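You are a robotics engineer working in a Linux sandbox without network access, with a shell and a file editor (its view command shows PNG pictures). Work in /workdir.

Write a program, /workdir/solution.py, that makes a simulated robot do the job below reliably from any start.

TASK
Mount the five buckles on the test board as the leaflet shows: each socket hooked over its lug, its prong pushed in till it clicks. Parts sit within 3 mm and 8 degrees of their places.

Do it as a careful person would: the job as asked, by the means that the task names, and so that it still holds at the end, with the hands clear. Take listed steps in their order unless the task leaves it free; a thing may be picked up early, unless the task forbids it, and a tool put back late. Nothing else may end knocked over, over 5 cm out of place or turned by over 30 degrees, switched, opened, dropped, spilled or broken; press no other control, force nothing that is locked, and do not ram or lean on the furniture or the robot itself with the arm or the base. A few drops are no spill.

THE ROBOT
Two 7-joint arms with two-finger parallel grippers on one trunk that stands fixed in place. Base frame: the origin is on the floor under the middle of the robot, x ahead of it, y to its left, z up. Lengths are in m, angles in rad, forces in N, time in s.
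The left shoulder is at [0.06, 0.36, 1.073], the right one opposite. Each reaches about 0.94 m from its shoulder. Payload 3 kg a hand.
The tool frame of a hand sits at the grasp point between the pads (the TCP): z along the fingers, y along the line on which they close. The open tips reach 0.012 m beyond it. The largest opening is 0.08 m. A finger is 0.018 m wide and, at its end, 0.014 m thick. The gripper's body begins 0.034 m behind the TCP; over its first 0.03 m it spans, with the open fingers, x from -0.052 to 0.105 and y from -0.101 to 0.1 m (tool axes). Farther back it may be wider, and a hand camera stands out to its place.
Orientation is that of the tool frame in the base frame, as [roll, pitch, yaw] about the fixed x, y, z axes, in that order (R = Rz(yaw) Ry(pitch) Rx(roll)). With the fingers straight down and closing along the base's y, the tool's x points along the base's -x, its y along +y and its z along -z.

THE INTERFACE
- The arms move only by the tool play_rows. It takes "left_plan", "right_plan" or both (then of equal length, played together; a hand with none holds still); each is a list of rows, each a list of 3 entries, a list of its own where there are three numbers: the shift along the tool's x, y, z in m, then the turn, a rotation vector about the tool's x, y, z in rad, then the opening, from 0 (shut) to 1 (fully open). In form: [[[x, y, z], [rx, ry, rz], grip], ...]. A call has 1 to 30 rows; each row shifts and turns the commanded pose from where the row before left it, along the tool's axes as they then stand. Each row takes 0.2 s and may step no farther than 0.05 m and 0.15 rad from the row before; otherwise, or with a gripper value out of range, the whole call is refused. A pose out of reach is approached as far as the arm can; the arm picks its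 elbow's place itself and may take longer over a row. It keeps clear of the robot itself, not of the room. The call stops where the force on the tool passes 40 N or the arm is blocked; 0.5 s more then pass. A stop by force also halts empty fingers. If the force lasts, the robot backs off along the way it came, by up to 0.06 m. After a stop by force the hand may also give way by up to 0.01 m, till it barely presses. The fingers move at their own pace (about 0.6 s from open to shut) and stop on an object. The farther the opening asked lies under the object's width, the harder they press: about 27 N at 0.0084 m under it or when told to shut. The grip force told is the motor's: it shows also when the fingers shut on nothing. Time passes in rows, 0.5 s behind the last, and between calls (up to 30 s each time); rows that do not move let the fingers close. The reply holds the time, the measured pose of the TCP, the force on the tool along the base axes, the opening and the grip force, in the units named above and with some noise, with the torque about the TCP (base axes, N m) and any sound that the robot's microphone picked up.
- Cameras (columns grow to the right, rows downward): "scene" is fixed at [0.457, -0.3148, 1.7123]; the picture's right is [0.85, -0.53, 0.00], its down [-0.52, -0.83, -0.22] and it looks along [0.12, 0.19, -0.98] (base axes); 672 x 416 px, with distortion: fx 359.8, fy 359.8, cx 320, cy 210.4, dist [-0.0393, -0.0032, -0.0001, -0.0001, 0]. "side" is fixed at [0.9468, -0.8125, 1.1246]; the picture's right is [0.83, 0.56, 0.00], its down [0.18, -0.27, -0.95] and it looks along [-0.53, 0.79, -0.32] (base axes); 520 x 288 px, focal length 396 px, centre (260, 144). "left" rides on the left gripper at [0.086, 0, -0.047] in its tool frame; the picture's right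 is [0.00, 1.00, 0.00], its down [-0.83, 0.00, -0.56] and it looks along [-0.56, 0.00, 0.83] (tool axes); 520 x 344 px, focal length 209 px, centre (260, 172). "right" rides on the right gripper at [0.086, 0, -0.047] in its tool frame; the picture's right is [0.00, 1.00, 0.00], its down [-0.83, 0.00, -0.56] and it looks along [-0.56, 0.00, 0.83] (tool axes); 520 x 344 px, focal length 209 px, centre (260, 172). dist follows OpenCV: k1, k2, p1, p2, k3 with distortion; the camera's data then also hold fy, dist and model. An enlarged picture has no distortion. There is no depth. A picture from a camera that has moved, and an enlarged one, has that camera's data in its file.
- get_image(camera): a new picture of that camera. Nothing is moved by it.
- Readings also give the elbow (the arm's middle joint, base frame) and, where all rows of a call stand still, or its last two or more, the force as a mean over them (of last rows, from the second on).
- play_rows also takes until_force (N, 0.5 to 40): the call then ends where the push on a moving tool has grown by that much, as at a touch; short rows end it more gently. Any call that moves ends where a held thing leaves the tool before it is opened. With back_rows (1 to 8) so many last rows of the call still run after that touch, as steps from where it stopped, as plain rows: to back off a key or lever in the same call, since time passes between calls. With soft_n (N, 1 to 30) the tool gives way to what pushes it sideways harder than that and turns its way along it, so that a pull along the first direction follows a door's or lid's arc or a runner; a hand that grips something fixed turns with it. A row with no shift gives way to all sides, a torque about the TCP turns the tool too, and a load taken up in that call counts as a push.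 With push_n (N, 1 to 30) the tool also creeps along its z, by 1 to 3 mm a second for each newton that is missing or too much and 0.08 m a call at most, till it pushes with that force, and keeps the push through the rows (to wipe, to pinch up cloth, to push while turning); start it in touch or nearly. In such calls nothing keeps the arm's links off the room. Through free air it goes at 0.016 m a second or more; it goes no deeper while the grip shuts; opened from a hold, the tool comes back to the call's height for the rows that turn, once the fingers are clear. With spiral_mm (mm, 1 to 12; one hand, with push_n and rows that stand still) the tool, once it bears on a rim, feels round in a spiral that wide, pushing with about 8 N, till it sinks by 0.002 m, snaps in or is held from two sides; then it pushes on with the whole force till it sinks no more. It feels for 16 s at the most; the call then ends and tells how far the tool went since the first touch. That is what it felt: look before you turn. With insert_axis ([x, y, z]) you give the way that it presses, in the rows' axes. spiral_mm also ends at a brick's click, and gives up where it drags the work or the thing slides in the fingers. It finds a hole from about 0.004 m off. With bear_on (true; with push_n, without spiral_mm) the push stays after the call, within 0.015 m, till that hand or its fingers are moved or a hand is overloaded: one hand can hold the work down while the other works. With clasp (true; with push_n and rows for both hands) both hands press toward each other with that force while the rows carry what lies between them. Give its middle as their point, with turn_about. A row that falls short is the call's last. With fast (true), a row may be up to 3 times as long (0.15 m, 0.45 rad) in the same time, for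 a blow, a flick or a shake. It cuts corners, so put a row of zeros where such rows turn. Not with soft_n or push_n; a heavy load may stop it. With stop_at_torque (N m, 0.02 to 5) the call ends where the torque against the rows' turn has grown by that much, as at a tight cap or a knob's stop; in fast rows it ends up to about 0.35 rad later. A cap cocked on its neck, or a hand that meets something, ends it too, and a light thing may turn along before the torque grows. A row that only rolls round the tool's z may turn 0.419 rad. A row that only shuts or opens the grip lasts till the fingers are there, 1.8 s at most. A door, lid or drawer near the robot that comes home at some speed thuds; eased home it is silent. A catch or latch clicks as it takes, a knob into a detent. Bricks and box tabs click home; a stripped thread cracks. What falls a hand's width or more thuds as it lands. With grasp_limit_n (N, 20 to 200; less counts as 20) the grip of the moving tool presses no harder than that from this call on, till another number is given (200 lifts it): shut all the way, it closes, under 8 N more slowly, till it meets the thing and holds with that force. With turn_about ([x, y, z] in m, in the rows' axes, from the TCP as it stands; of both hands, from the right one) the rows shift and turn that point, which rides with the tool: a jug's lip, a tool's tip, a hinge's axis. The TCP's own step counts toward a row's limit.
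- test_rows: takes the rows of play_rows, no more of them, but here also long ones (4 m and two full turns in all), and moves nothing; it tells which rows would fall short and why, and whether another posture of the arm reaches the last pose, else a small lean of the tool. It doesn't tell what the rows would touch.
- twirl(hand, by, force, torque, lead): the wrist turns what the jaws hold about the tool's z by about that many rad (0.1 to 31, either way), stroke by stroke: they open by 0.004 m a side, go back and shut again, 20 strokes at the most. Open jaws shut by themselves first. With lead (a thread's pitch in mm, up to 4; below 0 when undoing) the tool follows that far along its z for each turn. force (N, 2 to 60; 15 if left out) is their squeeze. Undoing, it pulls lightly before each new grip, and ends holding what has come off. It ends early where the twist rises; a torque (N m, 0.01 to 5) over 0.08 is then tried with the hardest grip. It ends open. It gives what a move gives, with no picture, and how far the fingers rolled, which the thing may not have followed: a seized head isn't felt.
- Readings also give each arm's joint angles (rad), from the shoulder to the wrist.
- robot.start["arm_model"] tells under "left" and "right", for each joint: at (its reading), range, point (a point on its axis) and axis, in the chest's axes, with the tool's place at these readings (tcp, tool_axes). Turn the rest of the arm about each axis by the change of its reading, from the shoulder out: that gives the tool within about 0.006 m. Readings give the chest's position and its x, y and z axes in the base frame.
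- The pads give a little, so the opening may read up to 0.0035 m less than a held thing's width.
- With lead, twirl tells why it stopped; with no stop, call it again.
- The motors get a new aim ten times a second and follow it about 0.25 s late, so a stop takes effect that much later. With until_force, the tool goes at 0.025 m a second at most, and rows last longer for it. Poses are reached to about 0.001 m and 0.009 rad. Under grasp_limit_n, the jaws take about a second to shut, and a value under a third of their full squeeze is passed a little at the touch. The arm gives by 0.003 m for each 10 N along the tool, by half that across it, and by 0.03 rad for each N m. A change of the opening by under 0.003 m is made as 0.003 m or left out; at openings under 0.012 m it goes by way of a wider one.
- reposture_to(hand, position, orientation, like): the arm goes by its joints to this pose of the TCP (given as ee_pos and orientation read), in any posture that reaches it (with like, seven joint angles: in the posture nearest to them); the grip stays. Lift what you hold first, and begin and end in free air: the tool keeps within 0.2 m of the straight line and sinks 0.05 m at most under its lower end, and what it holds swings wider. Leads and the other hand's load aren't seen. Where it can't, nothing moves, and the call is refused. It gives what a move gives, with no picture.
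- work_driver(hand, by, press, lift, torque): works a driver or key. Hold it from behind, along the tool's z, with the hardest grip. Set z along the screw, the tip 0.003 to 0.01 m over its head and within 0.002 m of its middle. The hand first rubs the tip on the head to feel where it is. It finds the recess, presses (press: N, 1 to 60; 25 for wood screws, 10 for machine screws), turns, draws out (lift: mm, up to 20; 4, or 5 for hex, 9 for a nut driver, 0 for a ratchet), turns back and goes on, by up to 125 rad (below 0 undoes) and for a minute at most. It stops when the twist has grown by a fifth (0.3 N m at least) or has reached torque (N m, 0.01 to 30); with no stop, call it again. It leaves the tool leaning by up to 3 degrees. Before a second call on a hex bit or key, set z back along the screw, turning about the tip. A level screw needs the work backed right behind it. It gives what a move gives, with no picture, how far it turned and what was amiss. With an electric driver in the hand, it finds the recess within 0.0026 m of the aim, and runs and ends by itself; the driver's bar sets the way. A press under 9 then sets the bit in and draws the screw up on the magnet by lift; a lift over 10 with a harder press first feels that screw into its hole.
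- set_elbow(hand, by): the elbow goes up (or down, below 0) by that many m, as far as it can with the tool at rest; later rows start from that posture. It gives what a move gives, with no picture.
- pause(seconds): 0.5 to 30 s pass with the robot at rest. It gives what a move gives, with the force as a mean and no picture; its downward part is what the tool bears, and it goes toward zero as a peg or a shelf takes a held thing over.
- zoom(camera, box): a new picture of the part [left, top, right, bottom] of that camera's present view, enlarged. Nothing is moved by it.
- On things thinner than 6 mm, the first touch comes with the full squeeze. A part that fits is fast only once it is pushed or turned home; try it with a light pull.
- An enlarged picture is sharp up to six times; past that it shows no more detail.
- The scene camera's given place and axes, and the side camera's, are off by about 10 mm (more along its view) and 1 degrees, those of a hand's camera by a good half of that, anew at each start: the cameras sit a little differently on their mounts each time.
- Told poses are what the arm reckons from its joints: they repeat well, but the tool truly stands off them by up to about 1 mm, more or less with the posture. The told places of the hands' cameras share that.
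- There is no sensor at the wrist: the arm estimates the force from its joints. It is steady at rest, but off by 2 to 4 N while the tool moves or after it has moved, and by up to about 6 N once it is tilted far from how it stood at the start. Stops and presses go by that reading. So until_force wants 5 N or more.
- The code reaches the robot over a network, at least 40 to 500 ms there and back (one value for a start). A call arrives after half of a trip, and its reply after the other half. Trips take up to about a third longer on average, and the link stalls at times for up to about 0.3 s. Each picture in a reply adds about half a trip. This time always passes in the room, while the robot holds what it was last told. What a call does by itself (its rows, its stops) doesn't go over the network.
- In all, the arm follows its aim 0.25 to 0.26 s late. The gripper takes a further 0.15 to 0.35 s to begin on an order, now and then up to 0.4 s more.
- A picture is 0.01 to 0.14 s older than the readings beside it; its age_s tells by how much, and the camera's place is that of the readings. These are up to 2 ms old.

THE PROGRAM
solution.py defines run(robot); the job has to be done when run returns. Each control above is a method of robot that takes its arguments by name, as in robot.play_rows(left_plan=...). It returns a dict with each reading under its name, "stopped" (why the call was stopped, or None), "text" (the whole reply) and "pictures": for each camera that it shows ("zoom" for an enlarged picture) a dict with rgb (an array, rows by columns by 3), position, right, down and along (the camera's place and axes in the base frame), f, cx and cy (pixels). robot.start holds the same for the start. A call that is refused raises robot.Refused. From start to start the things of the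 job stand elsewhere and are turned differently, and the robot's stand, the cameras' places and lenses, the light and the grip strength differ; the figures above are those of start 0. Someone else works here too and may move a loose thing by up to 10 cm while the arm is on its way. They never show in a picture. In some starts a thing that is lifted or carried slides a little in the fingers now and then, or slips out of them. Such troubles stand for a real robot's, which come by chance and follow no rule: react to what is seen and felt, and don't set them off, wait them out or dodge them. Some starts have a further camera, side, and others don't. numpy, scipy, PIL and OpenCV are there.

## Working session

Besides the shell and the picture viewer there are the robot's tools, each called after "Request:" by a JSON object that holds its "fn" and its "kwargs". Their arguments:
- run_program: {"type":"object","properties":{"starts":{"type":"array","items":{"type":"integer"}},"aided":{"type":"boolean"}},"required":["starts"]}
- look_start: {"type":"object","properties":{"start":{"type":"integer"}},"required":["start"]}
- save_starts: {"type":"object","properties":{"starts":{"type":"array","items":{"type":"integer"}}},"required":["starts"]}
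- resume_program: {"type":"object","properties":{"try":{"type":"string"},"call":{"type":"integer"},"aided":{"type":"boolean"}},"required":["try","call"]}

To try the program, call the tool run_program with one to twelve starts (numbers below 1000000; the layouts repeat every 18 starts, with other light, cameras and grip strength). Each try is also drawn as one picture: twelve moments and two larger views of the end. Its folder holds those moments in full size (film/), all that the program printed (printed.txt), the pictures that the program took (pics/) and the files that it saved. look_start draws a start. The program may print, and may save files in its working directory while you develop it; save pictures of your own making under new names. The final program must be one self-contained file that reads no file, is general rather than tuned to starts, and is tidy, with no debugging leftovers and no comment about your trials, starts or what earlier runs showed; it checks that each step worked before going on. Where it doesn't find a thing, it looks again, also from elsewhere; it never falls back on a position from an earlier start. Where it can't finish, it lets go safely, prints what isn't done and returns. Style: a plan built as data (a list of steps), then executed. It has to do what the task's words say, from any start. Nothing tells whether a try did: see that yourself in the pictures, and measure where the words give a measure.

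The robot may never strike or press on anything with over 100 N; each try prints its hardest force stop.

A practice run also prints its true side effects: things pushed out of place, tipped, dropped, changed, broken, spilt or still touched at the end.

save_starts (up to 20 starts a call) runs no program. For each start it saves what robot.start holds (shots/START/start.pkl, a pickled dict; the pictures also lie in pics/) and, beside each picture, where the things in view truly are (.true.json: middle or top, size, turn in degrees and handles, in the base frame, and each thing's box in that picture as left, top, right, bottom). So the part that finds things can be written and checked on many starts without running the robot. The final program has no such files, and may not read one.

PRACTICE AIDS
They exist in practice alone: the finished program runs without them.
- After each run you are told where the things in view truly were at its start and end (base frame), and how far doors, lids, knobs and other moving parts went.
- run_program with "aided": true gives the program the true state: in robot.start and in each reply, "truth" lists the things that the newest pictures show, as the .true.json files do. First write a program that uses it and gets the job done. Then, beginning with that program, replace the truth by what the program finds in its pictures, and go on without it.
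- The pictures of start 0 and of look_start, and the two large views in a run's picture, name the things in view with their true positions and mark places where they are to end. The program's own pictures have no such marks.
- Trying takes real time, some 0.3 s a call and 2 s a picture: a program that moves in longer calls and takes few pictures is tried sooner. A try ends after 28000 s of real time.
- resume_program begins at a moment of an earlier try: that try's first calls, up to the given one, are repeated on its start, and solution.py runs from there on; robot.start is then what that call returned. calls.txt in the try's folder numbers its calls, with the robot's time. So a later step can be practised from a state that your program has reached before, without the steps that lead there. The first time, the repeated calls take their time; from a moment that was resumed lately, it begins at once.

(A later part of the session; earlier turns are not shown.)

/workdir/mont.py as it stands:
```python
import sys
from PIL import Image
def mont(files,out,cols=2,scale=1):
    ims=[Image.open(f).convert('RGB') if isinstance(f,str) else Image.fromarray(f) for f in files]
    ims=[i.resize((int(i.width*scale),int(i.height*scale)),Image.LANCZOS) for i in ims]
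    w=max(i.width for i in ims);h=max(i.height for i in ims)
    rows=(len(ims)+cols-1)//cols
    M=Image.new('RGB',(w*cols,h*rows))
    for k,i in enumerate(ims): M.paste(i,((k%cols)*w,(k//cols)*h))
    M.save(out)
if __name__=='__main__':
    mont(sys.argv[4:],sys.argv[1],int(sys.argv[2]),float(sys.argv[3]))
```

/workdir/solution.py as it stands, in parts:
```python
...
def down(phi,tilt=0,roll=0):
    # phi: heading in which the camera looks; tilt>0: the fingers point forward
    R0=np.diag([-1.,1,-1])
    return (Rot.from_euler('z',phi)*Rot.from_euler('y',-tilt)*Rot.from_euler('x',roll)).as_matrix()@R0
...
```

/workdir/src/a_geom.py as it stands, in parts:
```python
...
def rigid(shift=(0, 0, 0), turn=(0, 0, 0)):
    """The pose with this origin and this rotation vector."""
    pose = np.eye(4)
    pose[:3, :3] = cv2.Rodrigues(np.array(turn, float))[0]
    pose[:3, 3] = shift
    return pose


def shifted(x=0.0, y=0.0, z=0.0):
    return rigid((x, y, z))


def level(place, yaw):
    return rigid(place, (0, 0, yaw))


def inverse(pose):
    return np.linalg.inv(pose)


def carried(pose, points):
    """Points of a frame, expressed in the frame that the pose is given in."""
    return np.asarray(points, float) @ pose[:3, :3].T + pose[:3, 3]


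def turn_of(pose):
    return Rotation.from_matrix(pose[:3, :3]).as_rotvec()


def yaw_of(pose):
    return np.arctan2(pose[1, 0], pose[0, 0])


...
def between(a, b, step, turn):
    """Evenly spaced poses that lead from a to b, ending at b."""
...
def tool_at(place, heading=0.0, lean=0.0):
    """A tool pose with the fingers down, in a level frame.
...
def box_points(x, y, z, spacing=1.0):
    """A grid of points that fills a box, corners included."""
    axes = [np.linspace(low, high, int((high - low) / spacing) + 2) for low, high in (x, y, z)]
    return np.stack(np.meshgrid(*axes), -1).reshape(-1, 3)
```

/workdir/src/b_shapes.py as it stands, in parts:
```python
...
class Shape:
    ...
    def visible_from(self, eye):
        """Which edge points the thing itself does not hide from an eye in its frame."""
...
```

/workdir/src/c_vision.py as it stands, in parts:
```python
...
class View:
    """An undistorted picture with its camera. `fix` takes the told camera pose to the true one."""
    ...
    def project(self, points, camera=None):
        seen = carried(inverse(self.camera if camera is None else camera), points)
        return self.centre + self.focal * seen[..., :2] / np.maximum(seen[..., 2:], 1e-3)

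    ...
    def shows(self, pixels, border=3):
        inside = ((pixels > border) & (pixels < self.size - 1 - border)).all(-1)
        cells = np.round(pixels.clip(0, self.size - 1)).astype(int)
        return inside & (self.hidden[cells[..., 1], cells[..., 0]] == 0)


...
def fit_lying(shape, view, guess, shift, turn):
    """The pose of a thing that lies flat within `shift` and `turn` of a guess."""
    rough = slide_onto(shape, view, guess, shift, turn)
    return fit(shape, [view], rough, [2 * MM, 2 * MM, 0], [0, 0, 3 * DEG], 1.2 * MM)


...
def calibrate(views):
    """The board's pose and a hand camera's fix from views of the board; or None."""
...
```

```bash
cd /workdir && cat > src/d_arm.py <<'EOF'
# ---------------------------------------------------------------------------
# An arm
# ---------------------------------------------------------------------------

FULL_OPENING = 80 * MM
LONGEST_CALL = 30


class Trouble(Exception):
    """A step went wrong; the message tells how."""


class Arm:
    """One arm with its gripper and its camera."""

    def __init__(self, robot, side):
        self.robot, self.side = robot, side
        self.jaws = FULL_OPENING
        self.read(robot.start)
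        self.wide_view = View(robot.start["pictures"][side])
        self.mount = inverse(self.pose) @ self.wide_view.told
        self.fix = np.eye(4)

    def read(self, reply):
        angles = reply[f"{self.side}_orientation"]
        self.pose = rigid(reply[f"{self.side}_ee_pos"], Rotation.from_euler("xyz", angles).as_rotvec())
        self.opening = reply[f"{self.side}_opening"]
        self.force = np.array(reply[f"{self.side}_ft_force"])
        self.joints = np.array(reply[f"{self.side}_joint angles"])
        self.stopped, self.text = reply.get("stopped"), reply.get("text", "")

    def rows(self, poses):
        steps = [inverse(a) @ b for a, b in zip([self.pose] + poses, poses)]
        return [[step[:3, 3].tolist(), turn_of(step).tolist(), self.jaws / FULL_OPENING] for step in steps]

    def follow(self, poses, **options):
        """Go through these poses, unless something stops the arm."""
        rows = self.rows(poses)
        for first in range(0, len(rows), LONGEST_CALL):
            self.read(self.robot.play_rows(**{f"{self.side}_plan": rows[first:first + LONGEST_CALL]}, **options))
            if self.stopped:
                break

    def move(self, target, step=40 * MM, turn=0.13, **options):
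        self.follow(between(self.pose, target, step, turn), **options)

    def set_jaws(self, opening):
        self.jaws = float(np.clip(opening, 0, FULL_OPENING))
        self.follow([self.pose] * 3)

    def rest(self, seconds=0.5):
        self.read(self.robot.pause(seconds=seconds))

    def look(self, points=None, margin=0.0):
        """A picture from the hand camera, enlarged on these points if any are given."""
        if points is None:
            return View(self.robot.get_image(camera=self.side)["pictures"][self.side], self.fix)
        camera, size = self.pose @ self.mount @ self.fix, self.wide_view.size
        pixels = self.wide_view.project(points, camera)
        pad = margin * self.wide_view.focal / np.linalg.norm(np.mean(points, 0) - camera[:3, 3])
        low, high = pixels.min(0) - pad, pixels.max(0) + pad
        half = size / 2 * np.clip(((high - low) / size).max(), 1 / 6, 0.95)
        middle = np.clip((low + high) / 2, half, size - half)
        box = np.round([*(middle - half), *(middle + half)]).astype(int).tolist()
        return View(self.robot.zoom(camera=self.side, box=box)["pictures"]["zoom"], self.fix)

    def viewpoint(self, point, heading, distance, slant, lean=0.0):
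        """The tool pose from which the camera sees a point this far off, `slant` ahead of straight down."""
        ray = carried(level((0, 0, 0), heading), (0, np.sin(slant), -np.cos(slant)))
        tool = tool_at((0, 0, 0), heading, lean)
        return rigid(point - distance * ray - carried(tool, self.mount[:3, 3])) @ tool
EOF
cat > build.py <<'EOF'
import glob,sys
files=sorted(glob.glob('/workdir/src/[a-y]_*.py'))
extra=sys.argv[1:]
if extra and extra[0].startswith('upto='):
    files=[f for f in files if f.split('/')[-1][0]<=extra[0][5:]]; extra=extra[1:]
txt='\n\n'.join(open(f).read().rstrip('\n')+'\n' for f in files+extra)
open('/workdir/solution.py','w').write(txt)
compile(txt,'s','exec'); print(len(txt.splitlines()),'lines')
EOF
mkdir -p x && cat > x/common.py <<'EOF'
import pickle
np.set_printoptions(precision=3,suppress=True,linewidth=200)
def show(T): return np.r_[T[:3,3]*1e3,turn_of(T)/DEG].round(2)
_n=[0]
def dump(view,items,tag,zoom=1.5):
    im=cv2.resize((255*(view.rgb.clip(0,255)/255)**.75).astype(np.uint8),None,fx=zoom,fy=zoom,interpolation=cv2.INTER_CUBIC)
    for k,(shape,pose) in enumerate(items):
        q=view.project(carried(pose,shape.points)); ok=view.shows(q)&shape.visible_from(carried(inverse(pose),view.camera[:3,3]))
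        for p in q[ok]: cv2.circle(im,tuple(np.round((p+.5)*zoom-.5).astype(int).tolist()),1,[(0,255,255),(255,0,255),(255,255,255)][k%3],-1)
    cv2.putText(im,tag,(5,20),0,.6,(255,255,0),2)
    _n[0]+=1; cv2.imwrite('ov_%03d.jpg'%_n[0],im[...,::-1])
def truth_part(T,part):
    for t in T:
        if t['name']=='buckle '+part.kind and abs(t['size'][0]-part.width)<.0015: return t
def truth_pose(T,part,z):
    t=truth_part(T,part); return level([*t['centre'][:2],z],t['yaw']*DEG)@shifted(0,-part.shape.middle[1])
def quick_cal(arm,board):
    yaw=yaw_of(board); views=[]
    for h,lean,d,sl in((0,0,.24,25),(40,-20,.22,25),(-40,-20,.22,25),(0,15,.24,45),(0,-25,.22,10)):
        arm.move(arm.viewpoint(carried(board,(0,-.01,0)),yaw+h*DEG,d,sl*DEG,lean*DEG)); arm.rest()
        views.append(arm.look())
    board,arm.fix,sup=calibrate(views); print('cal',show(board),show(arm.fix),sup)
    return board
EOF
cat > x/e1.py <<'EOF'
T0=[{'name': 'buckle socket', 'centre': [0.389, -0.078, 0.726], 'size': [0.023], 'yaw': -62.0},
{'name': 'buckle socket', 'centre': [0.376, 0.024, 0.726], 'size': [0.028], 'yaw': -51.0},
{'name': 'buckle socket', 'centre': [0.486, 0.178, 0.726], 'size': [0.033], 'yaw': -42.0},
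{'name': 'buckle socket', 'centre': [0.417, -0.171, 0.726], 'size': [0.04], 'yaw': -62.0},
{'name': 'buckle socket', 'centre': [0.413, 0.073, 0.727], 'size': [0.048], 'yaw': -42.0},
{'name': 'buckle prong', 'centre': [0.524, -0.265, 0.726], 'size': [0.023], 'yaw': -64.0},
{'name': 'buckle prong', 'centre': [0.485, -0.233, 0.726], 'size': [0.028], 'yaw': -42.0},
{'name': 'buckle prong', 'centre': [0.596, -0.322, 0.726], 'size': [0.033], 'yaw': -35.0},
{'name': 'buckle prong', 'centre': [0.775, -0.172, 0.726], 'size': [0.04], 'yaw': -49.0},
{'name': 'buckle prong', 'centre': [0.737, -0.243, 0.727], 'size': [0.048], 'yaw': -57.0}]
def up(p,z): return shifted(z=z)@p
def rep(arm,tag,ref):
    print('  ',tag,'rel',show(inverse(ref)@arm.pose@inverse(tool_at((0,0,0)))),'F',carried(inverse(level((0,0,0),yaw_of(ref))),arm.force),'open',arm.opening,'stop',arm.stopped)
def pick(arm,part,board):
    g=truth_pose(T0,part,board[2,3]-.016)
    hold=tool_at((0,part.waist,14*MM))
    arm.jaws=part.width+14*MM
    arm.move(up(arm.pose,max(0,.82-arm.pose[2,3])))
    arm.move(up(g@hold,.075)); arm.rest()
    v=arm.look(carried(g,part.shape.corners),10*MM)
    f=fit_lying(part.shape,v,g,8*MM,10*DEG); dump(v,[(part.shape,f.pose)],part.name+' hover')
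    print(part.name,'fit',show(f.pose),f.support)
    arm.move(up(f.pose@hold,.012),step=20*MM); arm.move(f.pose@hold,step=4*MM); arm.rest(); rep(arm,'at grasp',f.pose@shifted(0,part.waist,.014))
    v=arm.look(carried(f.pose,part.shape.corners),6*MM)
    f1=fit_lying(part.shape,v,f.pose,3*MM,0); dump(v,[(part.shape,f1.pose)],part.name+' open'); print('   open fit',show(inverse(f.pose)@f1.pose),f1.support)
    arm.set_jaws(0); rep(arm,'shut',f.pose@shifted(0,part.waist,.014)); arm.rest(); print(arm.text)
    v=arm.look(carried(f.pose,part.shape.corners),6*MM)
    f2=fit_lying(part.shape,v,f.pose,3*MM,0); dump(v,[(part.shape,f2.pose)],part.name+' shut'); print('   shut fit',show(inverse(f.pose)@f2.pose),f2.support)
    held=inverse(arm.pose)@f2.pose
    arm.move(up(arm.pose,.06),step=15*MM); arm.rest()
    return held
def inhand(arm,part,held,tag):
    g=arm.pose@held
    v=arm.look(carried(g,part.shape.corners),6*MM)
    f=fit(part.shape,[v],g,[1*MM,2*MM,1*MM],[3*DEG,1*DEG,1*DEG],1.5*MM); dump(v,[(part.shape,f.pose)],part.name+tag); print('   inhand',show(inverse(g)@f.pose),f.support)
def run(robot):
    arm=Arm(robot,'right')
    board=quick_cal(arm,level((.58,-.078,.736),-45*DEG))
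    for colour in('yellow','black'):
        part=PARTS[colour,'socket']
        held=pick(arm,part,board)
        seat=board@part.seat; goal=seat@inverse(held)
        arm.move(up(goal,.05)); arm.rest(); inhand(arm,part,held,' over lug')
        v=arm.look(carried(board,part.lug+box_points((-.03,.03),(-.01,.01),(0,.016))),6*MM)
        f=fit(BOARD,[v],board,[1*MM,1*MM,0],[0,0,0],1.5*MM); dump(v,[(BOARD,f.pose)],'lug'); print('   lug',show(inverse(board)@f.pose),f.support)
        ref=goal@inverse(tool_at((0,0,0)))
        for dy in(0,.5,1,1.5,2,-.5,-1,-1.5,-2,0):
            g=ref@shifted(y=dy*MM)@inverse(ref)@goal
            arm.move(up(g,.024),step=10*MM); arm.move(up(g,.019),step=3*MM); arm.rest();rep(arm,'above %.1f'%dy,ref)
            arm.move(up(g,.008),step=1*MM,until_force=5); rep(arm,'   down',ref)
            arm.move(up(arm.pose,.024-(arm.pose[2,3]-goal[2,3])),step=4*MM)
        inhand(arm,part,held,' after tests')
        arm.move(up(goal,.019),step=3*MM); arm.move(up(goal,-.002),step=1*MM,until_force=6); rep(arm,'seated',ref); print(arm.text)
        inhand(arm,part,held,' seated')
        arm.set_jaws(part.width+10*MM); arm.move(up(arm.pose,.06),step=15*MM); arm.rest()
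        v=arm.look(carried(seat,part.shape.corners),10*MM); f=fit_lying(part.shape,v,seat,4*MM,5*DEG); dump(v,[(part.shape,f.pose)],'placed'); print('   placed',show(inverse(seat)@f.pose),f.support)
        sock=f.pose
        part=PARTS[colour,'prong']
        held=pick(arm,part,board)
        goal=sock@inverse(held); ref=goal@inverse(tool_at((0,0,0)))
        def at(y,z): return ref@shifted(0,y,z)@inverse(ref)@goal
        back=-part.arm_length-5*MM
        arm.move(at(back,.05)); arm.rest(); inhand(arm,part,held,' over board')
        arm.move(at(back,.004),step=10*MM); arm.move(at(back,-.002),step=.5*MM,until_force=5); rep(arm,'touch',ref); print(arm.text)
        arm.move(at(back+1*MM,0),step=1*MM); arm.rest(); rep(arm,'start',ref)
        for y in np.arange(back+4*MM,3*MM,2*MM):
            arm.move(at(y,0),step=1*MM,until_force=30); rep(arm,'push %.1f'%(y/MM),ref)
            if 'click' in arm.text or arm.stopped: print(arm.text)
            if arm.stopped: break
        inhand(arm,part,held,' pushed')
        arm.set_jaws(part.width+10*MM); arm.move(up(arm.pose,.06),step=15*MM); arm.rest()
        v=arm.look(carried(sock,np.vstack([part.shape.corners,PARTS[colour,'socket'].shape.corners])),10*MM); dump(v,[(part.shape,sock),(PARTS[colour,'socket'].shape,sock)],'done')
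    arm.move(up(arm.pose,.1))
EOF
python3 build.py x/common.py x/e1.py
```

```text
638 lines
```

Request:
{"fn": "run_program", "kwargs": {"starts": [0], "aided": true}}

```text
start 0: the program ran to its end; ended at 301 s after 249 calls; force stops 1, the hardest at 40 N; side effects: none; picture: runs/007_start0/film.png
truly, at the start (base frame, m): buckle socket middle [0.389, -0.078, 0.726], turned -62.0 degrees; buckle socket middle [0.376, 0.024, 0.726], turned -51.0 degrees; buckle socket middle [0.486, 0.178, 0.726], turned -42.0 degrees; buckle socket middle [0.417, -0.171, 0.726], turned -62.0 degrees; buckle socket middle [0.413, 0.073, 0.727], turned -42.0 degrees; buckle prong middle [0.524, -0.265, 0.726], turned -64.0 degrees; buckle prong middle [0.485, -0.233, 0.726], turned -42.0 degrees; buckle prong middle [0.596, -0.322, 0.726], turned -35.0 degrees; buckle prong middle [0.775, -0.172, 0.726], turned -49.0 degrees; buckle prong middle [0.737, -0.243, 0.727], turned -57.0 degrees; leaflet middle [0.778, 0.075, 0.853], turned -37.0 degrees; door lever middle [0.538, 0.554, 1.021], turned to -0.0 degrees (shut 0.0, open 40.0); test board middle [0.58, -0.078, 0.736], turned -45.0 degrees; bearing block middle [0.711, -0.428, 0.743], turned -39.0 degrees; bearing block middle [0.757, -0.382, 0.743], turned -31.0 degrees
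truly, at the end (base frame, m): buckle socket middle [0.389, -0.078, 0.726], turned -62.0 degrees; buckle socket middle [0.555, 0.005, 0.742], turned -45.0 degrees; buckle socket middle [0.486, 0.178, 0.726], turned -42.0 degrees; buckle socket middle [0.416, -0.172, 0.726], turned -63.0 degrees; buckle socket middle [0.687, -0.135, 0.743], turned -45.0 degrees; buckle prong middle [0.523, -0.266, 0.726], turned -62.0 degrees; buckle prong middle [0.463, -0.157, 0.726], turned -38.0 degrees; buckle prong middle [0.596, -0.322, 0.726], turned -35.0 degrees; buckle prong middle [0.775, -0.172, 0.726], turned -49.0 degrees; buckle prong middle [0.673, -0.149, 0.743], turned -44.0 degrees; test board middle [0.58, -0.078, 0.736], turned -45.0 degrees; leaflet middle [0.778, 0.075, 0.853], turned -37.0 degrees; tumbler barrel middle [0.838, -0.343, 0.769], turned 135.0 degrees; bearing block middle [0.757, -0.382, 0.743], turned -31.0 degrees; bearing block middle [0.711, -0.428, 0.743], turned -39.0 degrees; bearing block middle [0.799, -0.424, 0.743], turned -49.0 degrees
truly, parts that move: door lever turns from 0 (shut) to 40 (open) degrees: -0 at the start, -0 to -0 on the way, -0 at the end
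0, 0.0, 1.0]]
stops so far: 1, the hardest at 40 N
stopped in row 13 (right hand): the force on the tool changed by as much as was asked; the commanded pose now lies on the row's line, as far along as the tool got
   start rel [ -0.13 -38.51   0.21  -0.17   0.23   0.15] F [-0.28   0.146 -0.5  ] open 0.0477 stop None
   push -35.5 rel [  0.06 -35.68  -0.09   0.23   0.06   0.16] F [-0.443 -1.124  3.1  ] open 0.0477 stop None
   push -33.5 rel [ -0.33 -33.56   0.2    0.12  -0.    -0.36] F [-0.318 -2.116  3.5  ] open 0.0477 stop None
   push -31.5 rel [ -0.15 -31.15   0.09   0.11   0.06   0.04] F [-0.658 -1.333  2.5  ] open 0.0477 stop None
   push -29.5 rel [  0.73 -29.61  -0.01  -0.    -0.06   0.04] F [-1.205 -0.192  3.5  ] open 0.0477 stop None
   push -27.5 rel [ -0.03 -27.97  -0.02  -0.06  -0.06   0.04] F [-0.86  -0.693  3.1  ] open 0.0477 stop None
   push -25.5 rel [  0.16 -25.29   0.18  -0.06  -0.06   0.04] F [ 0.475 -1.21   3.4  ] open 0.0477 stop None
   push -23.5 rel [  0.26 -23.81  -0.03   0.06  -0.06   0.04] F [0.144 0.139 3.8  ] open 0.0477 stop None
   push -21.5 rel [  0.09 -20.76   0.06   0.06  -0.17   0.04] F [0.362 0.489 2.7  ] open 0.0477 stop None
   push -19.5 rel [ -0.73 -19.19  -0.05   0.06   0.23   0.04] F [-1.859 -1.242  3.3  ] open 0.0477 stop None
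   push -17.5 rel [  0.07 -18.15  -0.15  -0.06   0.23   0.04] F [-0.788 -0.623  3.3  ] open 0.0477 stop None
   push -15.5 rel [ -0.25 -15.95   0.15   0.17  -0.17  -0.42] F [-0.661 -1.474  2.4  ] open 0.0477 stop None
   push -13.5 rel [  0.07 -13.41   0.24  -0.23  -0.06   0.15] F [-0.879 -1.824  4.9  ] open 0.0477 stop None
   push -11.5 rel [  0.11 -11.29   0.03  -0.17   0.06   0.15] F [ 0.906 -0.793  6.1  ] open 0.0477 stop None
   push -9.5 rel [-0.14 -9.3  -0.07 -0.06  0.06 -0.25] F [ 0.813 -2.135  6.5  ] open 0.0477 stop None
   push -7.5 rel [ 0.17 -7.47 -0.08  0.11  0.06  0.27] F [ 0.83  -1.145  6.   ] open 0.0477 stop None
   push -5.5 rel [ 0.28 -5.14 -0.18  0.11 -0.06  0.27] F [ 0.255 -1.701  6.9  ] open 0.0477 stop None
   push -3.5 rel [ 0.02 -3.72 -0.19  0.12 -0.   -0.13] F [ 1.057 -0.23   1.9  ] open 0.0477 stop None
   push -1.5 rel [-0.65 -1.44 -0.1  -0.29  0.06 -0.13] F [ 0.978 -0.723  3.5  ] open 0.0477 stop None
   push 0.5 rel [-0.07 -0.6   0.1   0.11 -0.17 -0.13] F [-1.104 -2.598  4.3  ] open 0.0477 stop None
   push 2.5 rel [ 0.15 -0.11  0.1  -0.06  0.06 -0.36] F [-1.132 -8.609  6.1  ] open 0.0477 stop None
   inhand [ 0.09 -0.31  0.17  0.24 -0.    0.01] 0.59567827
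```

```bash
cd /workdir && grep -v -E '^(left|right|chest|time)' runs/007_start0/printed.txt | cut -c1-220 | head -150; ls runs/007_start0
```

```text
cal [578.5  -77.29 734.81   0.     0.   -44.95] [-5.26 -8.42 12.21 -0.17 -0.45  0.7 ] 0.9296421
yellow socket fit [360.96  13.26 718.81   0.    -0.   -51.01] 0.9248567
   at grasp rel [-0.05 -0.29 -0.11  0.29 -0.09 -0.17] F [-1.029  0.318  0.5  ] open 0.0418 stop None
   open fit [0.12 0.55 0.   0.   0.   0.28] 0.677613
   shut rel [-0.05 -0.29 -0.11  0.29 -0.09 -0.17] F [-1.107  0.381  0.5  ] open 0.0276 stop None
   shut fit [-0.02  0.6   0.    0.    0.    0.22] 0.65215486
   inhand [-0.45 -0.62  0.09  0.15  0.14 -0.06] 0.8498223
   lug [ 0.04 -0.06 -0.   -0.   -0.    0.  ] 0.71042246
   above 0.0 rel [ 0.06  0.4  18.9  -0.29 -0.   -0.16] F [-0.566 -0.003  0.5  ] open 0.0276 stop None
      down rel [ 0.61  0.35  8.1  -0.11 -0.   -0.04] F [0.205 1.203 0.4  ] open 0.0276 stop None
   above 0.5 rel [ 0.14  0.05 19.2   0.4   0.12 -0.05] F [-1.062  0.206 -0.3  ] open 0.0276 stop None
      down rel [ 0.33  0.77  7.9  -0.06 -0.   -0.04] F [-0.498  0.492  0.7  ] open 0.0276 stop None
   above 1.0 rel [-0.01  1.04 20.5  -0.06 -0.   -0.04] F [-0.704 -0.57   0.9  ] open 0.0276 stop None
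      down rel [ 0.25  1.69  7.19 -0.06 -0.   -0.04] F [-0.639  0.35   0.   ] open 0.0276 stop None
   above 1.5 rel [ 0.83  1.47 19.59 -0.06 -0.   -0.04] F [-1.342 -0.22   0.2  ] open 0.0276 stop None
      down rel [-0.39  1.75  7.09 -0.06 -0.   -0.04] F [0.423 0.144 0.6  ] open 0.0276 stop None
   above 2.0 rel [-0.37  1.81 19.09  0.4   0.19  0.41] F [ 0.212  0.072 -0.1  ] open 0.0276 stop None
      down rel [ 0.11  1.83  8.29  0.23 -0.23  0.07] F [-1.418  0.557 -0.3  ] open 0.0276 stop None
   above -0.5 rel [ 0.14 -1.23 18.61  0.12  0.29 -0.45] F [-0.85   0.278 -1.1  ] open 0.0276 stop None
      down rel [-0.08 -0.61 15.7   0.23  0.18 -0.05] F [-0.64   0.633  1.   ] open 0.0276 stop stopped in row 6 (right hand): the force on the tool changed by as much as was asked; the commanded pose now lies on the row'
   above -1.0 rel [-0.14 -1.23 18.11  0.11  0.18 -0.05] F [-0.145  0.565  0.9  ] open 0.0276 stop None
      down rel [-0.36 -0.75 15.9   0.11  0.18 -0.05] F [-1.563  1.263  0.6  ] open 0.0276 stop stopped in row 7 (right hand): the force on the tool changed by as much as was asked; the commanded pose now lies on the row'
   above -1.5 rel [ 0.14 -1.51 18.51  0.34 -0.29 -0.05] F [-0.147  0.848 -0.1  ] open 0.0276 stop None
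      down rel [-0.22 -1.17 15.71  0.23 -0.29 -0.05] F [-0.364  1.766  0.8  ] open 0.0276 stop stopped in row 6 (right hand): the force on the tool changed by as much as was asked; the commanded pose now lies on the row'
   above -2.0 rel [-0.13 -2.36 19.11  0.11  0.18 -0.16] F [-0.705 -0.287  0.9  ] open 0.0276 stop None
      down rel [-0.21 -1.88 15.71  0.11  0.18 -0.16] F [-0.216  0.635  0.8  ] open 0.0276 stop stopped in row 9 (right hand): the force on the tool changed by as much as was asked; the commanded pose now lies on the row'
   above 0.0 rel [-0.15  0.19 19.1  -0.4   0.07 -0.16] F [0.282 0.143 0.2  ] open 0.0276 stop None
      down rel [-0.03  0.42  8.5   0.11  0.18 -0.16] F [-0.639  0.35   0.   ] open 0.0276 stop None
   inhand [-0.2  -0.54  0.29  0.25  0.01 -0.12] 0.88593984
   seated rel [ 0.17  0.59 -0.1  -0.29  0.11 -0.04] F [0.069 0.213 0.2  ] open 0.0276 stop stopped in row 22 (right hand): the force on the tool changed by as much as was asked; the commanded pose now lies on the row's l
stopped in row 22 (right hand): the force on the tool changed by as much as was asked; the commanded pose now lies on the row's line, as far along as the tool got
   inhand [-0.28 -0.35  0.3   0.34  0.   -0.19] 0.73324114
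   placed [-0.17  0.23  0.    0.    0.   -0.36] 0.8726627
yellow prong fit [ 485.22 -231.69  718.81   -0.     -0.    -41.87] 0.9529799
   at grasp rel [ 0.29  0.36  9.29  0.4  -1.52 -0.2 ] F [-3.141 -5.635 24.4  ] open 0.0412 stop None
   open fit [ 0.07  0.6   0.    0.   -0.   -0.46] 0.7038036
   shut rel [ 2.68  1.29  9.29 -0.12 -1.41 -0.14] F [ 0.059 -0.216 -0.2  ] open 0.0273 stop stopped in row 1 (right hand): the force on the tool passed its limit at 40 N (the readings are from after the stop); the comman
stops so far: 1, the hardest at 40 N
   shut fit [ 2.57  0.67  0.    0.   -0.   -0.49] 0.7169424
   inhand [ 0.68  0.59  0.25  2.28 -0.09 -0.64] 0.12081585
   touch rel [  0.56 -27.2   -2.02   0.12   0.11   0.08] F [-0.776  0.779  0.   ] open 0.0 stop None
stops so far: 1, the hardest at 40 N
   start rel [  0.27 -24.87   0.09   0.12   0.11   0.08] F [0.425 0.565 0.6  ] open 0.0 stop None
   push -22.5 rel [ -0.43 -22.75   0.51   0.12   0.11   0.08] F [0.637 0.494 1.2  ] open 0.0 stop None
   push -20.5 rel [  0.33 -20.27  -0.41  -0.41   0.    -0.36] F [-0.142 -0.424  0.   ] open 0.0 stop None
   push -18.5 rel [  0.27 -18.93  -0.21   0.12   0.11   0.14] F [ 0.496  0.494 -0.3  ] open 0.0 stop None
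   push -16.5 rel [ -0.62 -16.03   0.82   0.17  -0.4    0.08] F [0.072 0.636 1.2  ] open 0.0 stop None
   push -14.5 rel [  0.7  -14.97  -0.22   0.12   0.11   0.08] F [0.142 0.283 0.2  ] open 0.0 stop None
   push -12.5 rel [ -0.14 -12.85   0.     0.12   0.11   0.08] F [-0.99 -0.14 -0.4 ] open 0.0 stop None
   push -10.5 rel [ -0.41 -10.3    0.21  -0.41   0.    -0.42] F [-1.059  1.204  1.   ] open 0.0 stop None
   push -8.5 rel [ 0.22 -7.83 -0.11  0.12  0.11  0.08] F [-0.07   0.212 -0.7  ] open 0.0 stop None
   push -6.5 rel [ 0.21 -6.84 -0.71  0.12  0.11  0.08] F [-0.637 -0.352  0.2  ] open 0.0 stop None
   push -4.5 rel [-0.18 -4.01  0.6   0.23 -0.4   0.13] F [-0.    -0.283 -0.4  ] open 0.0 stop None
   push -2.5 rel [-0.14 -2.67 -0.7  -0.4  -0.    0.09] F [-0.286 -1.555  1.6  ] open 0.0 stop None
   push -0.5 rel [-0.62 -0.9  -0.18  0.1   0.11 -0.38] F [-0.851 -1.413  0.4  ] open 0.0 stop None
   push 1.5 rel [0.32 1.15 0.49 0.12 0.11 0.14] F [-0.565  0.284  0.6  ] open 0.0 stop None
   inhand [ 0.55  0.29  0.2  -0.78 -0.14 -0.44] 0.12144734
black socket fit [395.44  55.64 718.81   0.    -0.   -42.38] 0.86767167
   at grasp rel [-0.25  0.34 -0.01  0.29  0.03 -0.15] F [ 0.6   -0.806  1.   ] open 0.062 stop None
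   open fit [-0.16  0.28  0.    0.   -0.   -0.02] 0.7791016
   shut rel [-0.25  0.34 -0.01  0.29  0.03 -0.15] F [ 0.526 -0.874  1.   ] open 0.0477 stop None
stops so far: 1, the hardest at 40 N
   shut fit [-0.58  0.35  0.    0.   -0.    0.16] 0.7770966
   inhand [ 0.3   0.12 -0.25  0.16 -0.06 -0.24] 0.80221105
   lug [ 0.04 -0.41 -0.    0.    0.   -0.  ] 0.24874724
   above 0.0 rel [ 0.2  -0.05 19.3  -0.4  -0.41 -0.13] F [-0.217  1.06  -0.2  ] open 0.0477 stop None
      down rel [0.27 0.53 8.9  0.29 0.29 0.16] F [-1.14   1.975  2.2  ] open 0.0477 stop None
   above 0.5 rel [-0.15  0.44 18.8   0.17  0.23  0.16] F [-0.568  0.422 -0.3  ] open 0.0477 stop None
      down rel [ 0.13  0.81  8.4  -0.29  0.17  0.27] F [-0.145  0.848  0.1  ] open 0.0477 stop None
   above 1.0 rel [ 0.19  1.22 19.89 -0.17  0.17 -0.25] F [-1.136  1.126 -0.4  ] open 0.0477 stop None
      down rel [-0.15  1.52  7.99 -0.17  0.17 -0.25] F [-1.559  0.841  0.3  ] open 0.0477 stop None
   above 1.5 rel [-0.23  1.08 19.09 -0.17  0.11 -0.25] F [-1.273 -0.006  1.   ] open 0.0477 stop None
      down rel [-0.15  1.38  8.39 -0.17  0.11 -0.25] F [ 0.495 -0.068  0.6  ] open 0.0477 stop None
   above 2.0 rel [-0.37  1.92 18.99  0.34  0.06 -0.13] F [0.282 0.284 0.1  ] open 0.0477 stop None
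      down rel [-0.58  1.8   8.09 -0.17 -0.07 -0.02] F [ 0.005 -1.131 -0.5  ] open 0.0477 stop None
   above -0.5 rel [ 0.13  0.44 18.7   0.29  0.17 -0.02] F [-0.774 -0.781  0.3  ] open 0.0477 stop None
      down rel [-0.36  0.33 11.9   0.11 -0.12  0.04] F [-0.515  4.452 -1.2  ] open 0.0477 stop stopped in row 9 (right hand): the force on the tool changed by as much as was asked; the commanded pose now lies on the row'
   above -1.0 rel [ 0.84 -0.83 19.1   0.   -0.13  0.04] F [-0.994  0.844 -1.2  ] open 0.0477 stop None
      down rel [ 0.07 -0.92 16.1  -0.    0.    0.04] F [-1.059 -0.358 -0.1  ] open 0.0477 stop stopped in row 7 (right hand): the force on the tool changed by as much as was asked; the commanded pose now lies on the row'
   above -1.5 rel [ 0.35 -1.47 18.71  0.   -0.13  0.04] F [-0.215  0.635  0.4  ] open 0.0477 stop None
      down rel [ 0.28 -1.41 16.11 -0.    0.    0.04] F [-0.496  0.21   1.3  ] open 0.0477 stop stopped in row 6 (right hand): the force on the tool changed by as much as was asked; the commanded pose now lies on the row'
   above -2.0 rel [ 0.14 -1.4  19.01  0.   -0.13  0.04] F [-0.425  0.14  -0.5  ] open 0.0477 stop None
      down rel [ 0.07 -1.77 16.31 -0.06  0.34  0.04] F [-0.208 -0.92   0.4  ] open 0.0477 stop stopped in row 7 (right hand): the force on the tool changed by as much as was asked; the commanded pose now lies on the row'
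   above 0.0 rel [-0.08  0.51 19.    0.   -0.13  0.04] F [-1.412 -0.572  0.3  ] open 0.0477 stop None
      down rel [-0.22  0.6   7.9   0.   -0.13  0.04] F [-0.001  0.283 -0.2  ] open 0.0477 stop None
   inhand [ 0.02  0.2  -0.    0.22  0.01 -0.15] 0.82435596
   seated rel [-0.01  0.52  5.8  -0.06  0.28 -0.36] F [-0.785  1.481  0.6  ] open 0.0477 stop stopped in row 17 (right hand): the force on the tool changed by as much as was asked; the commanded pose now lies on the row'
stops so far: 1, the hardest at 40 N
stopped in row 17 (right hand): the force on the tool changed by as much as was asked; the commanded pose now lies on the row's line, as far along as the tool got
   inhand [ 0.45  0.34 -0.39  0.3  -0.01 -0.1 ] 0.80312717
   placed [ 0.38  0.78 -0.    0.   -0.    0.99] 0.7274438
black prong fit [ 731.56 -245.17  718.81    0.      0.    -57.32] 0.88583016
   at grasp rel [-0.23 -0.94  0.59  0.17  0.26 -0.27] F [ 0.464 -1.129 -0.2  ] open 0.0617 stop None
   open fit [-0.15 -0.07  0.    0.    0.   -0.2 ] 0.64262015
   shut rel [-0.23 -0.94  0.49  0.17  0.26 -0.27] F [ 0.518 -1.045 -0.2  ] open 0.0477 stop None
stops so far: 1, the hardest at 40 N
   shut fit [-0.37 -0.1   0.    0.    0.   -0.19] 0.6337014
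   inhand [ 0.11 -0.21  0.15  0.05  0.04 -0.14] 0.71634185
   touch rel [  0.28 -39.65   0.42  -0.17   0.23   0.04] F [-0.834  0.862  0.3  ] open 0.0477 stop stopped in row 13 (right hand): the force on the tool changed by as much as was asked; the commanded pose now lies on the
stops so far: 1, the hardest at 40 N
stopped in row 13 (right hand): the force on the tool changed by as much as was asked; the commanded pose now lies on the row's line, as far along as the tool got
   start rel [ -0.13 -38.51   0.21  -0.17   0.23   0.15] F [-0.28   0.146 -0.5  ] open 0.0477 stop None
   push -35.5 rel [  0.06 -35.68  -0.09   0.23   0.06   0.16] F [-0.443 -1.124  3.1  ] open 0.0477 stop None
   push -33.5 rel [ -0.33 -33.56   0.2    0.12  -0.    -0.36] F [-0.318 -2.116  3.5  ] open 0.0477 stop None
   push -31.5 rel [ -0.15 -31.15   0.09   0.11   0.06   0.04] F [-0.658 -1.333  2.5  ] open 0.0477 stop None
   push -29.5 rel [  0.73 -29.61  -0.01  -0.    -0.06   0.04] F [-1.205 -0.192  3.5  ] open 0.0477 stop None
   push -27.5 rel [ -0.03 -27.97  -0.02  -0.06  -0.06   0.04] F [-0.86  -0.693  3.1  ] open 0.0477 stop None
   push -25.5 rel [  0.16 -25.29   0.18  -0.06  -0.06   0.04] F [ 0.475 -1.21   3.4  ] open 0.0477 stop None
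   push -23.5 rel [  0.26 -23.81  -0.03   0.06  -0.06   0.04] F [0.144 0.139 3.8  ] open 0.0477 stop None
   push -21.5 rel [  0.09 -20.76   0.06   0.06  -0.17   0.04] F [0.362 0.489 2.7  ] open 0.0477 stop None
   push -19.5 rel [ -0.73 -19.19  -0.05   0.06   0.23   0.04] F [-1.859 -1.242  3.3  ] open 0.0477 stop None
   push -17.5 rel [  0.07 -18.15  -0.15  -0.06   0.23   0.04] F [-0.788 -0.623  3.3  ] open 0.0477 stop None
   push -15.5 rel [ -0.25 -15.95   0.15   0.17  -0.17  -0.42] F [-0.661 -1.474  2.4  ] open 0.0477 stop None
   push -13.5 rel [  0.07 -13.41   0.24  -0.23  -0.06   0.15] F [-0.879 -1.824  4.9  ] open 0.0477 stop None
   push -11.5 rel [  0.11 -11.29   0.03  -0.17   0.06   0.15] F [ 0.906 -0.793  6.1  ] open 0.0477 stop None
   push -9.5 rel [-0.14 -9.3  -0.07 -0.06  0.06 -0.25] F [ 0.813 -2.135  6.5  ] open 0.0477 stop None
   push -7.5 rel [ 0.17 -7.47 -0.08  0.11  0.06  0.27] F [ 0.83  -1.145  6.   ] open 0.0477 stop None
   push -5.5 rel [ 0.28 -5.14 -0.18  0.11 -0.06  0.27] F [ 0.255 -1.701  6.9  ] open 0.0477 stop None
   push -3.5 rel [ 0.02 -3.72 -0.19  0.12 -0.   -0.13] F [ 1.057 -0.23   1.9  ] open 0.0477 stop None
   push -1.5 rel [-0.65 -1.44 -0.1  -0.29  0.06 -0.13] F [ 0.978 -0.723  3.5  ] open 0.0477 stop None
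   push 0.5 rel [-0.07 -0.6   0.1   0.11 -0.17 -0.13] F [-1.104 -2.598  4.3  ] open 0.0477 stop None
   push 2.5 rel [ 0.15 -0.11  0.1  -0.06  0.06 -0.36] F [-1.132 -8.609  6.1  ] open 0.0477 stop None
   inhand [ 0.09 -0.31  0.17  0.24 -0.    0.01] 0.59567827
calls.txt
film
film.png
ov_001.jpg
ov_002.jpg
ov_003.jpg
ov_004.jpg
ov_005.jpg
ov_006.jpg
ov_007.jpg
ov_008.jpg
ov_009.jpg
ov_010.jpg
ov_011.jpg
ov_012.jpg
ov_013.jpg
ov_014.jpg
ov_015.jpg
ov_016.jpg
ov_017.jpg
ov_018.jpg
ov_019.jpg
ov_020.jpg
ov_021.jpg
ov_022.jpg
ov_023.jpg
ov_024.jpg
ov_025.jpg
ov_026.jpg
ov_027.jpg
ov_028.jpg
pics
printed.txt
solution.py
```

View /workdir/runs/007_start0/film.png

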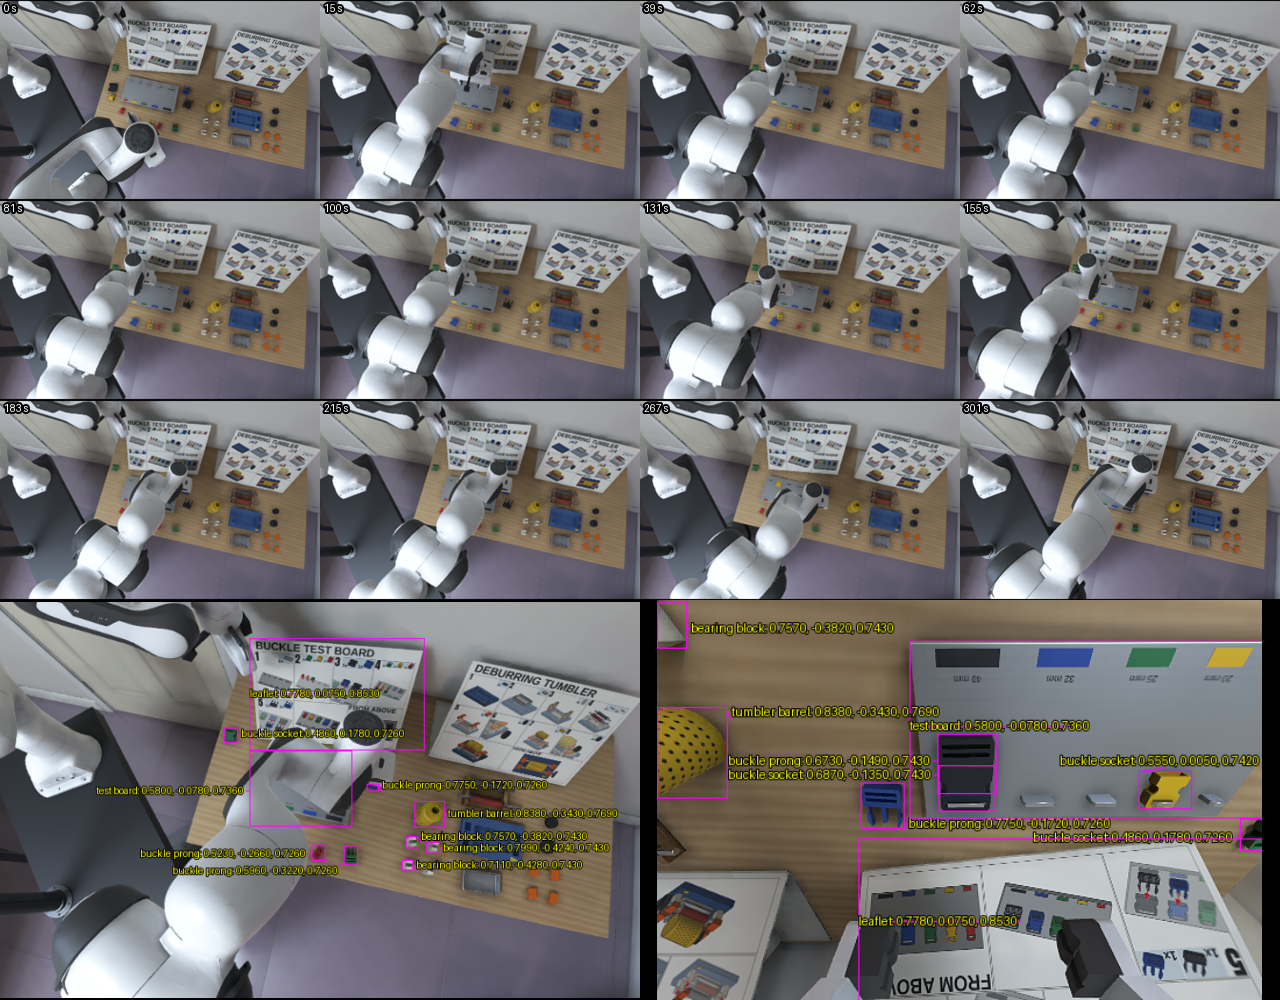

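```bash
cd /workdir/runs/007_start0 && python3 ../../mont.py ../../tmp/o.png 3 0.62 ov_0{01,03,04,05,07,08,09,10,11,25,27,28}.jpg; grep -i -c click printed.txt; tail -8 calls.txt | cut -c1-300
```

```text
0
242 293.0 s play_rows
243 294.4 s play_rows
244 294.5 s zoom
245 296.8 s play_rows
246 298.4 s play_rows
247 299.4 s pause
248 299.5 s zoom
249 300.8 s play_rows
```

View /workdir/tmp/o.png

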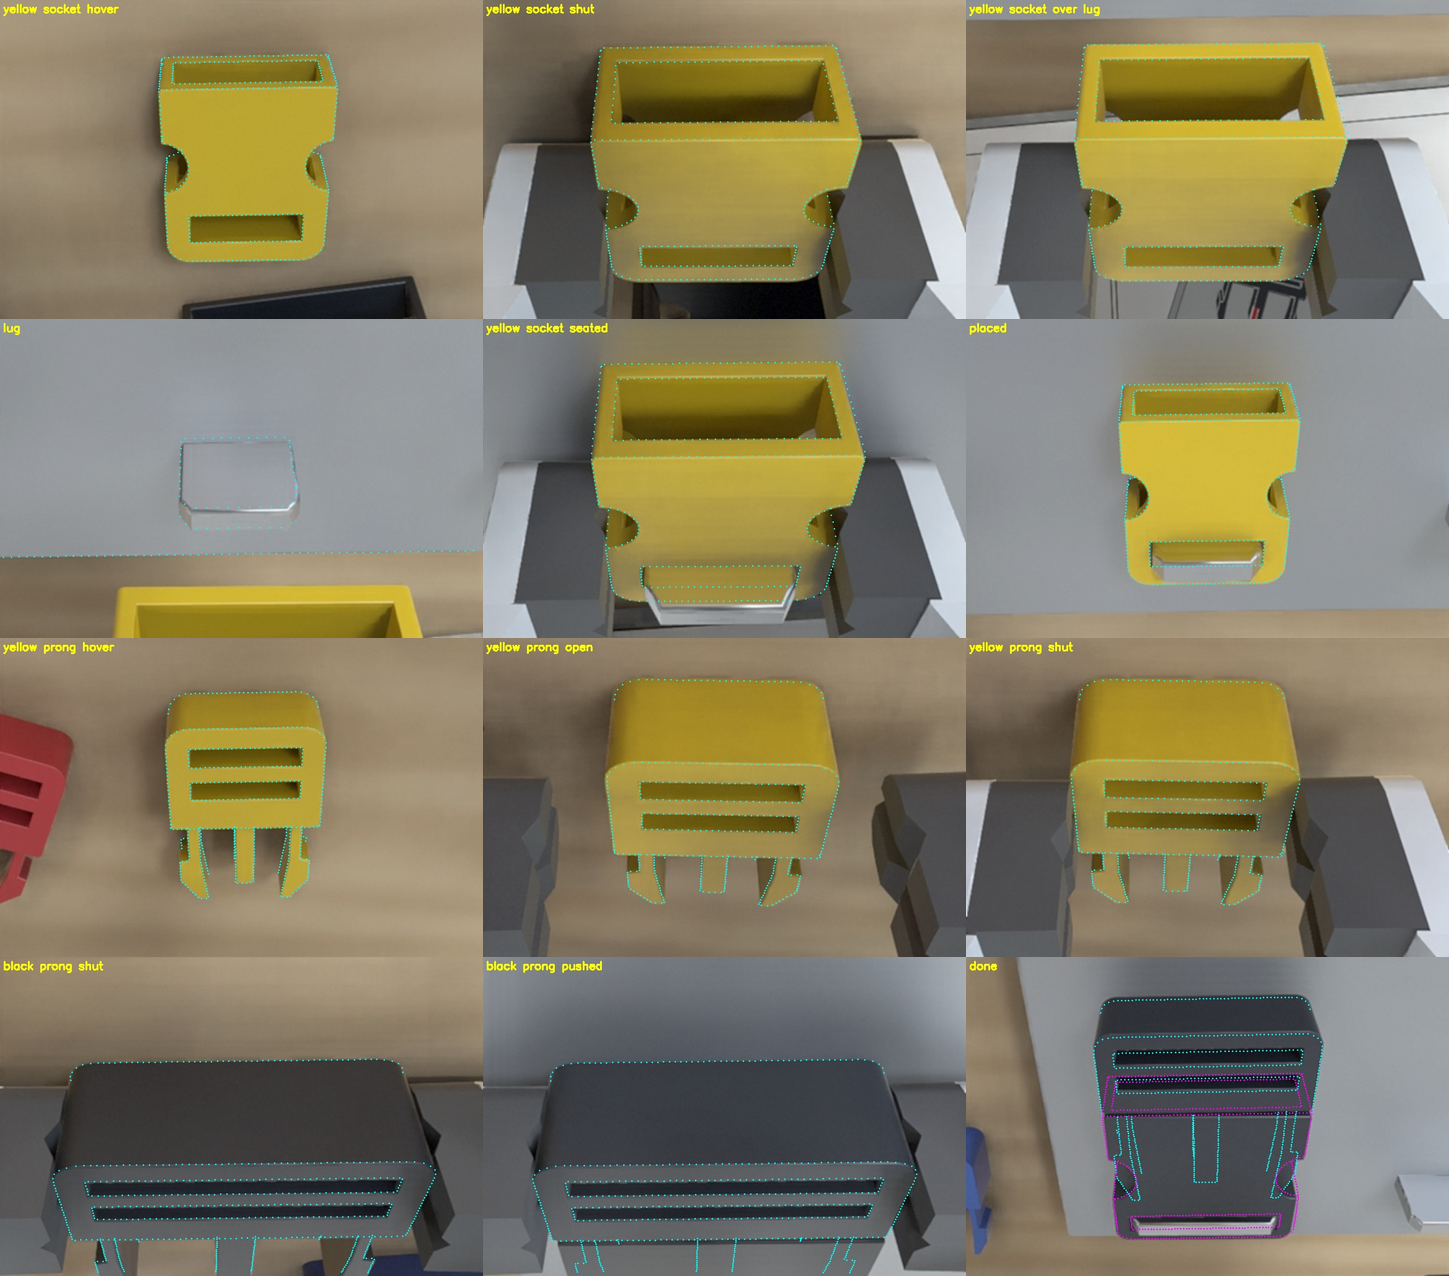

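```bash
cd /workdir && cat >> x/common.py <<'EOF'
def resumed(robot):
    if not robot.start.get('pictures') or 'right' not in robot.start['pictures']:
        st=dict(robot.pause(seconds=.5)); st['pictures']={c:robot.get_image(camera=c)['pictures'][c] for c in('left','right')}
        robot.start=st
def up(p,z): return shifted(z=z)@p
def rep(arm,tag,ref):
    print('  ',tag,'rel',show(inverse(ref)@arm.pose@inverse(tool_at((0,0,0)))),'F',carried(inverse(level((0,0,0),yaw_of(ref))),arm.force).round(1),'open',arm.opening,'stop',(arm.stopped or '')[:70])
EOF
cat > x/e2.py <<'EOF'
def run(robot):
    resumed(robot)
    arm=Arm(robot,'right'); arm.jaws=0; arm.fix=rigid(np.array([-5.26,-8.42,12.21])*MM,np.array([-.17,-.45,.7])*DEG)
    ref=arm.pose@inverse(tool_at((0,0,0)))
    for i in range(8):
        r=robot.play_rows(right_plan=[[[-.001,0,0],[0,0,0],0]]); arm.read(r); rep(arm,'push',ref)
        print([k for k in r if 'left' not in k and 'right' not in k], r.get('sound'), [l for l in arm.text.splitlines() if not l.startswith(('left','right','chest','time'))])
        if np.linalg.norm(arm.force)>30: break
    print(arm.text)
    for i in range(14):
        r=robot.play_rows(right_plan=[[[.001,0,0],[0,0,0],0]]); arm.read(r); rep(arm,'pull',ref)
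        if carried(inverse(level((0,0,0),yaw_of(ref))),arm.force)[1]>8: break
    arm.set_jaws(.06); arm.move(up(arm.pose,.05)); arm.rest()
    v=arm.look(carried(ref,box_points((-.03,.03),(-.02,.06),(-.014,0)))); dump(v,[],'done')
EOF
python3 build.py x/common.py x/e2.py
```

```text
586 lines
```

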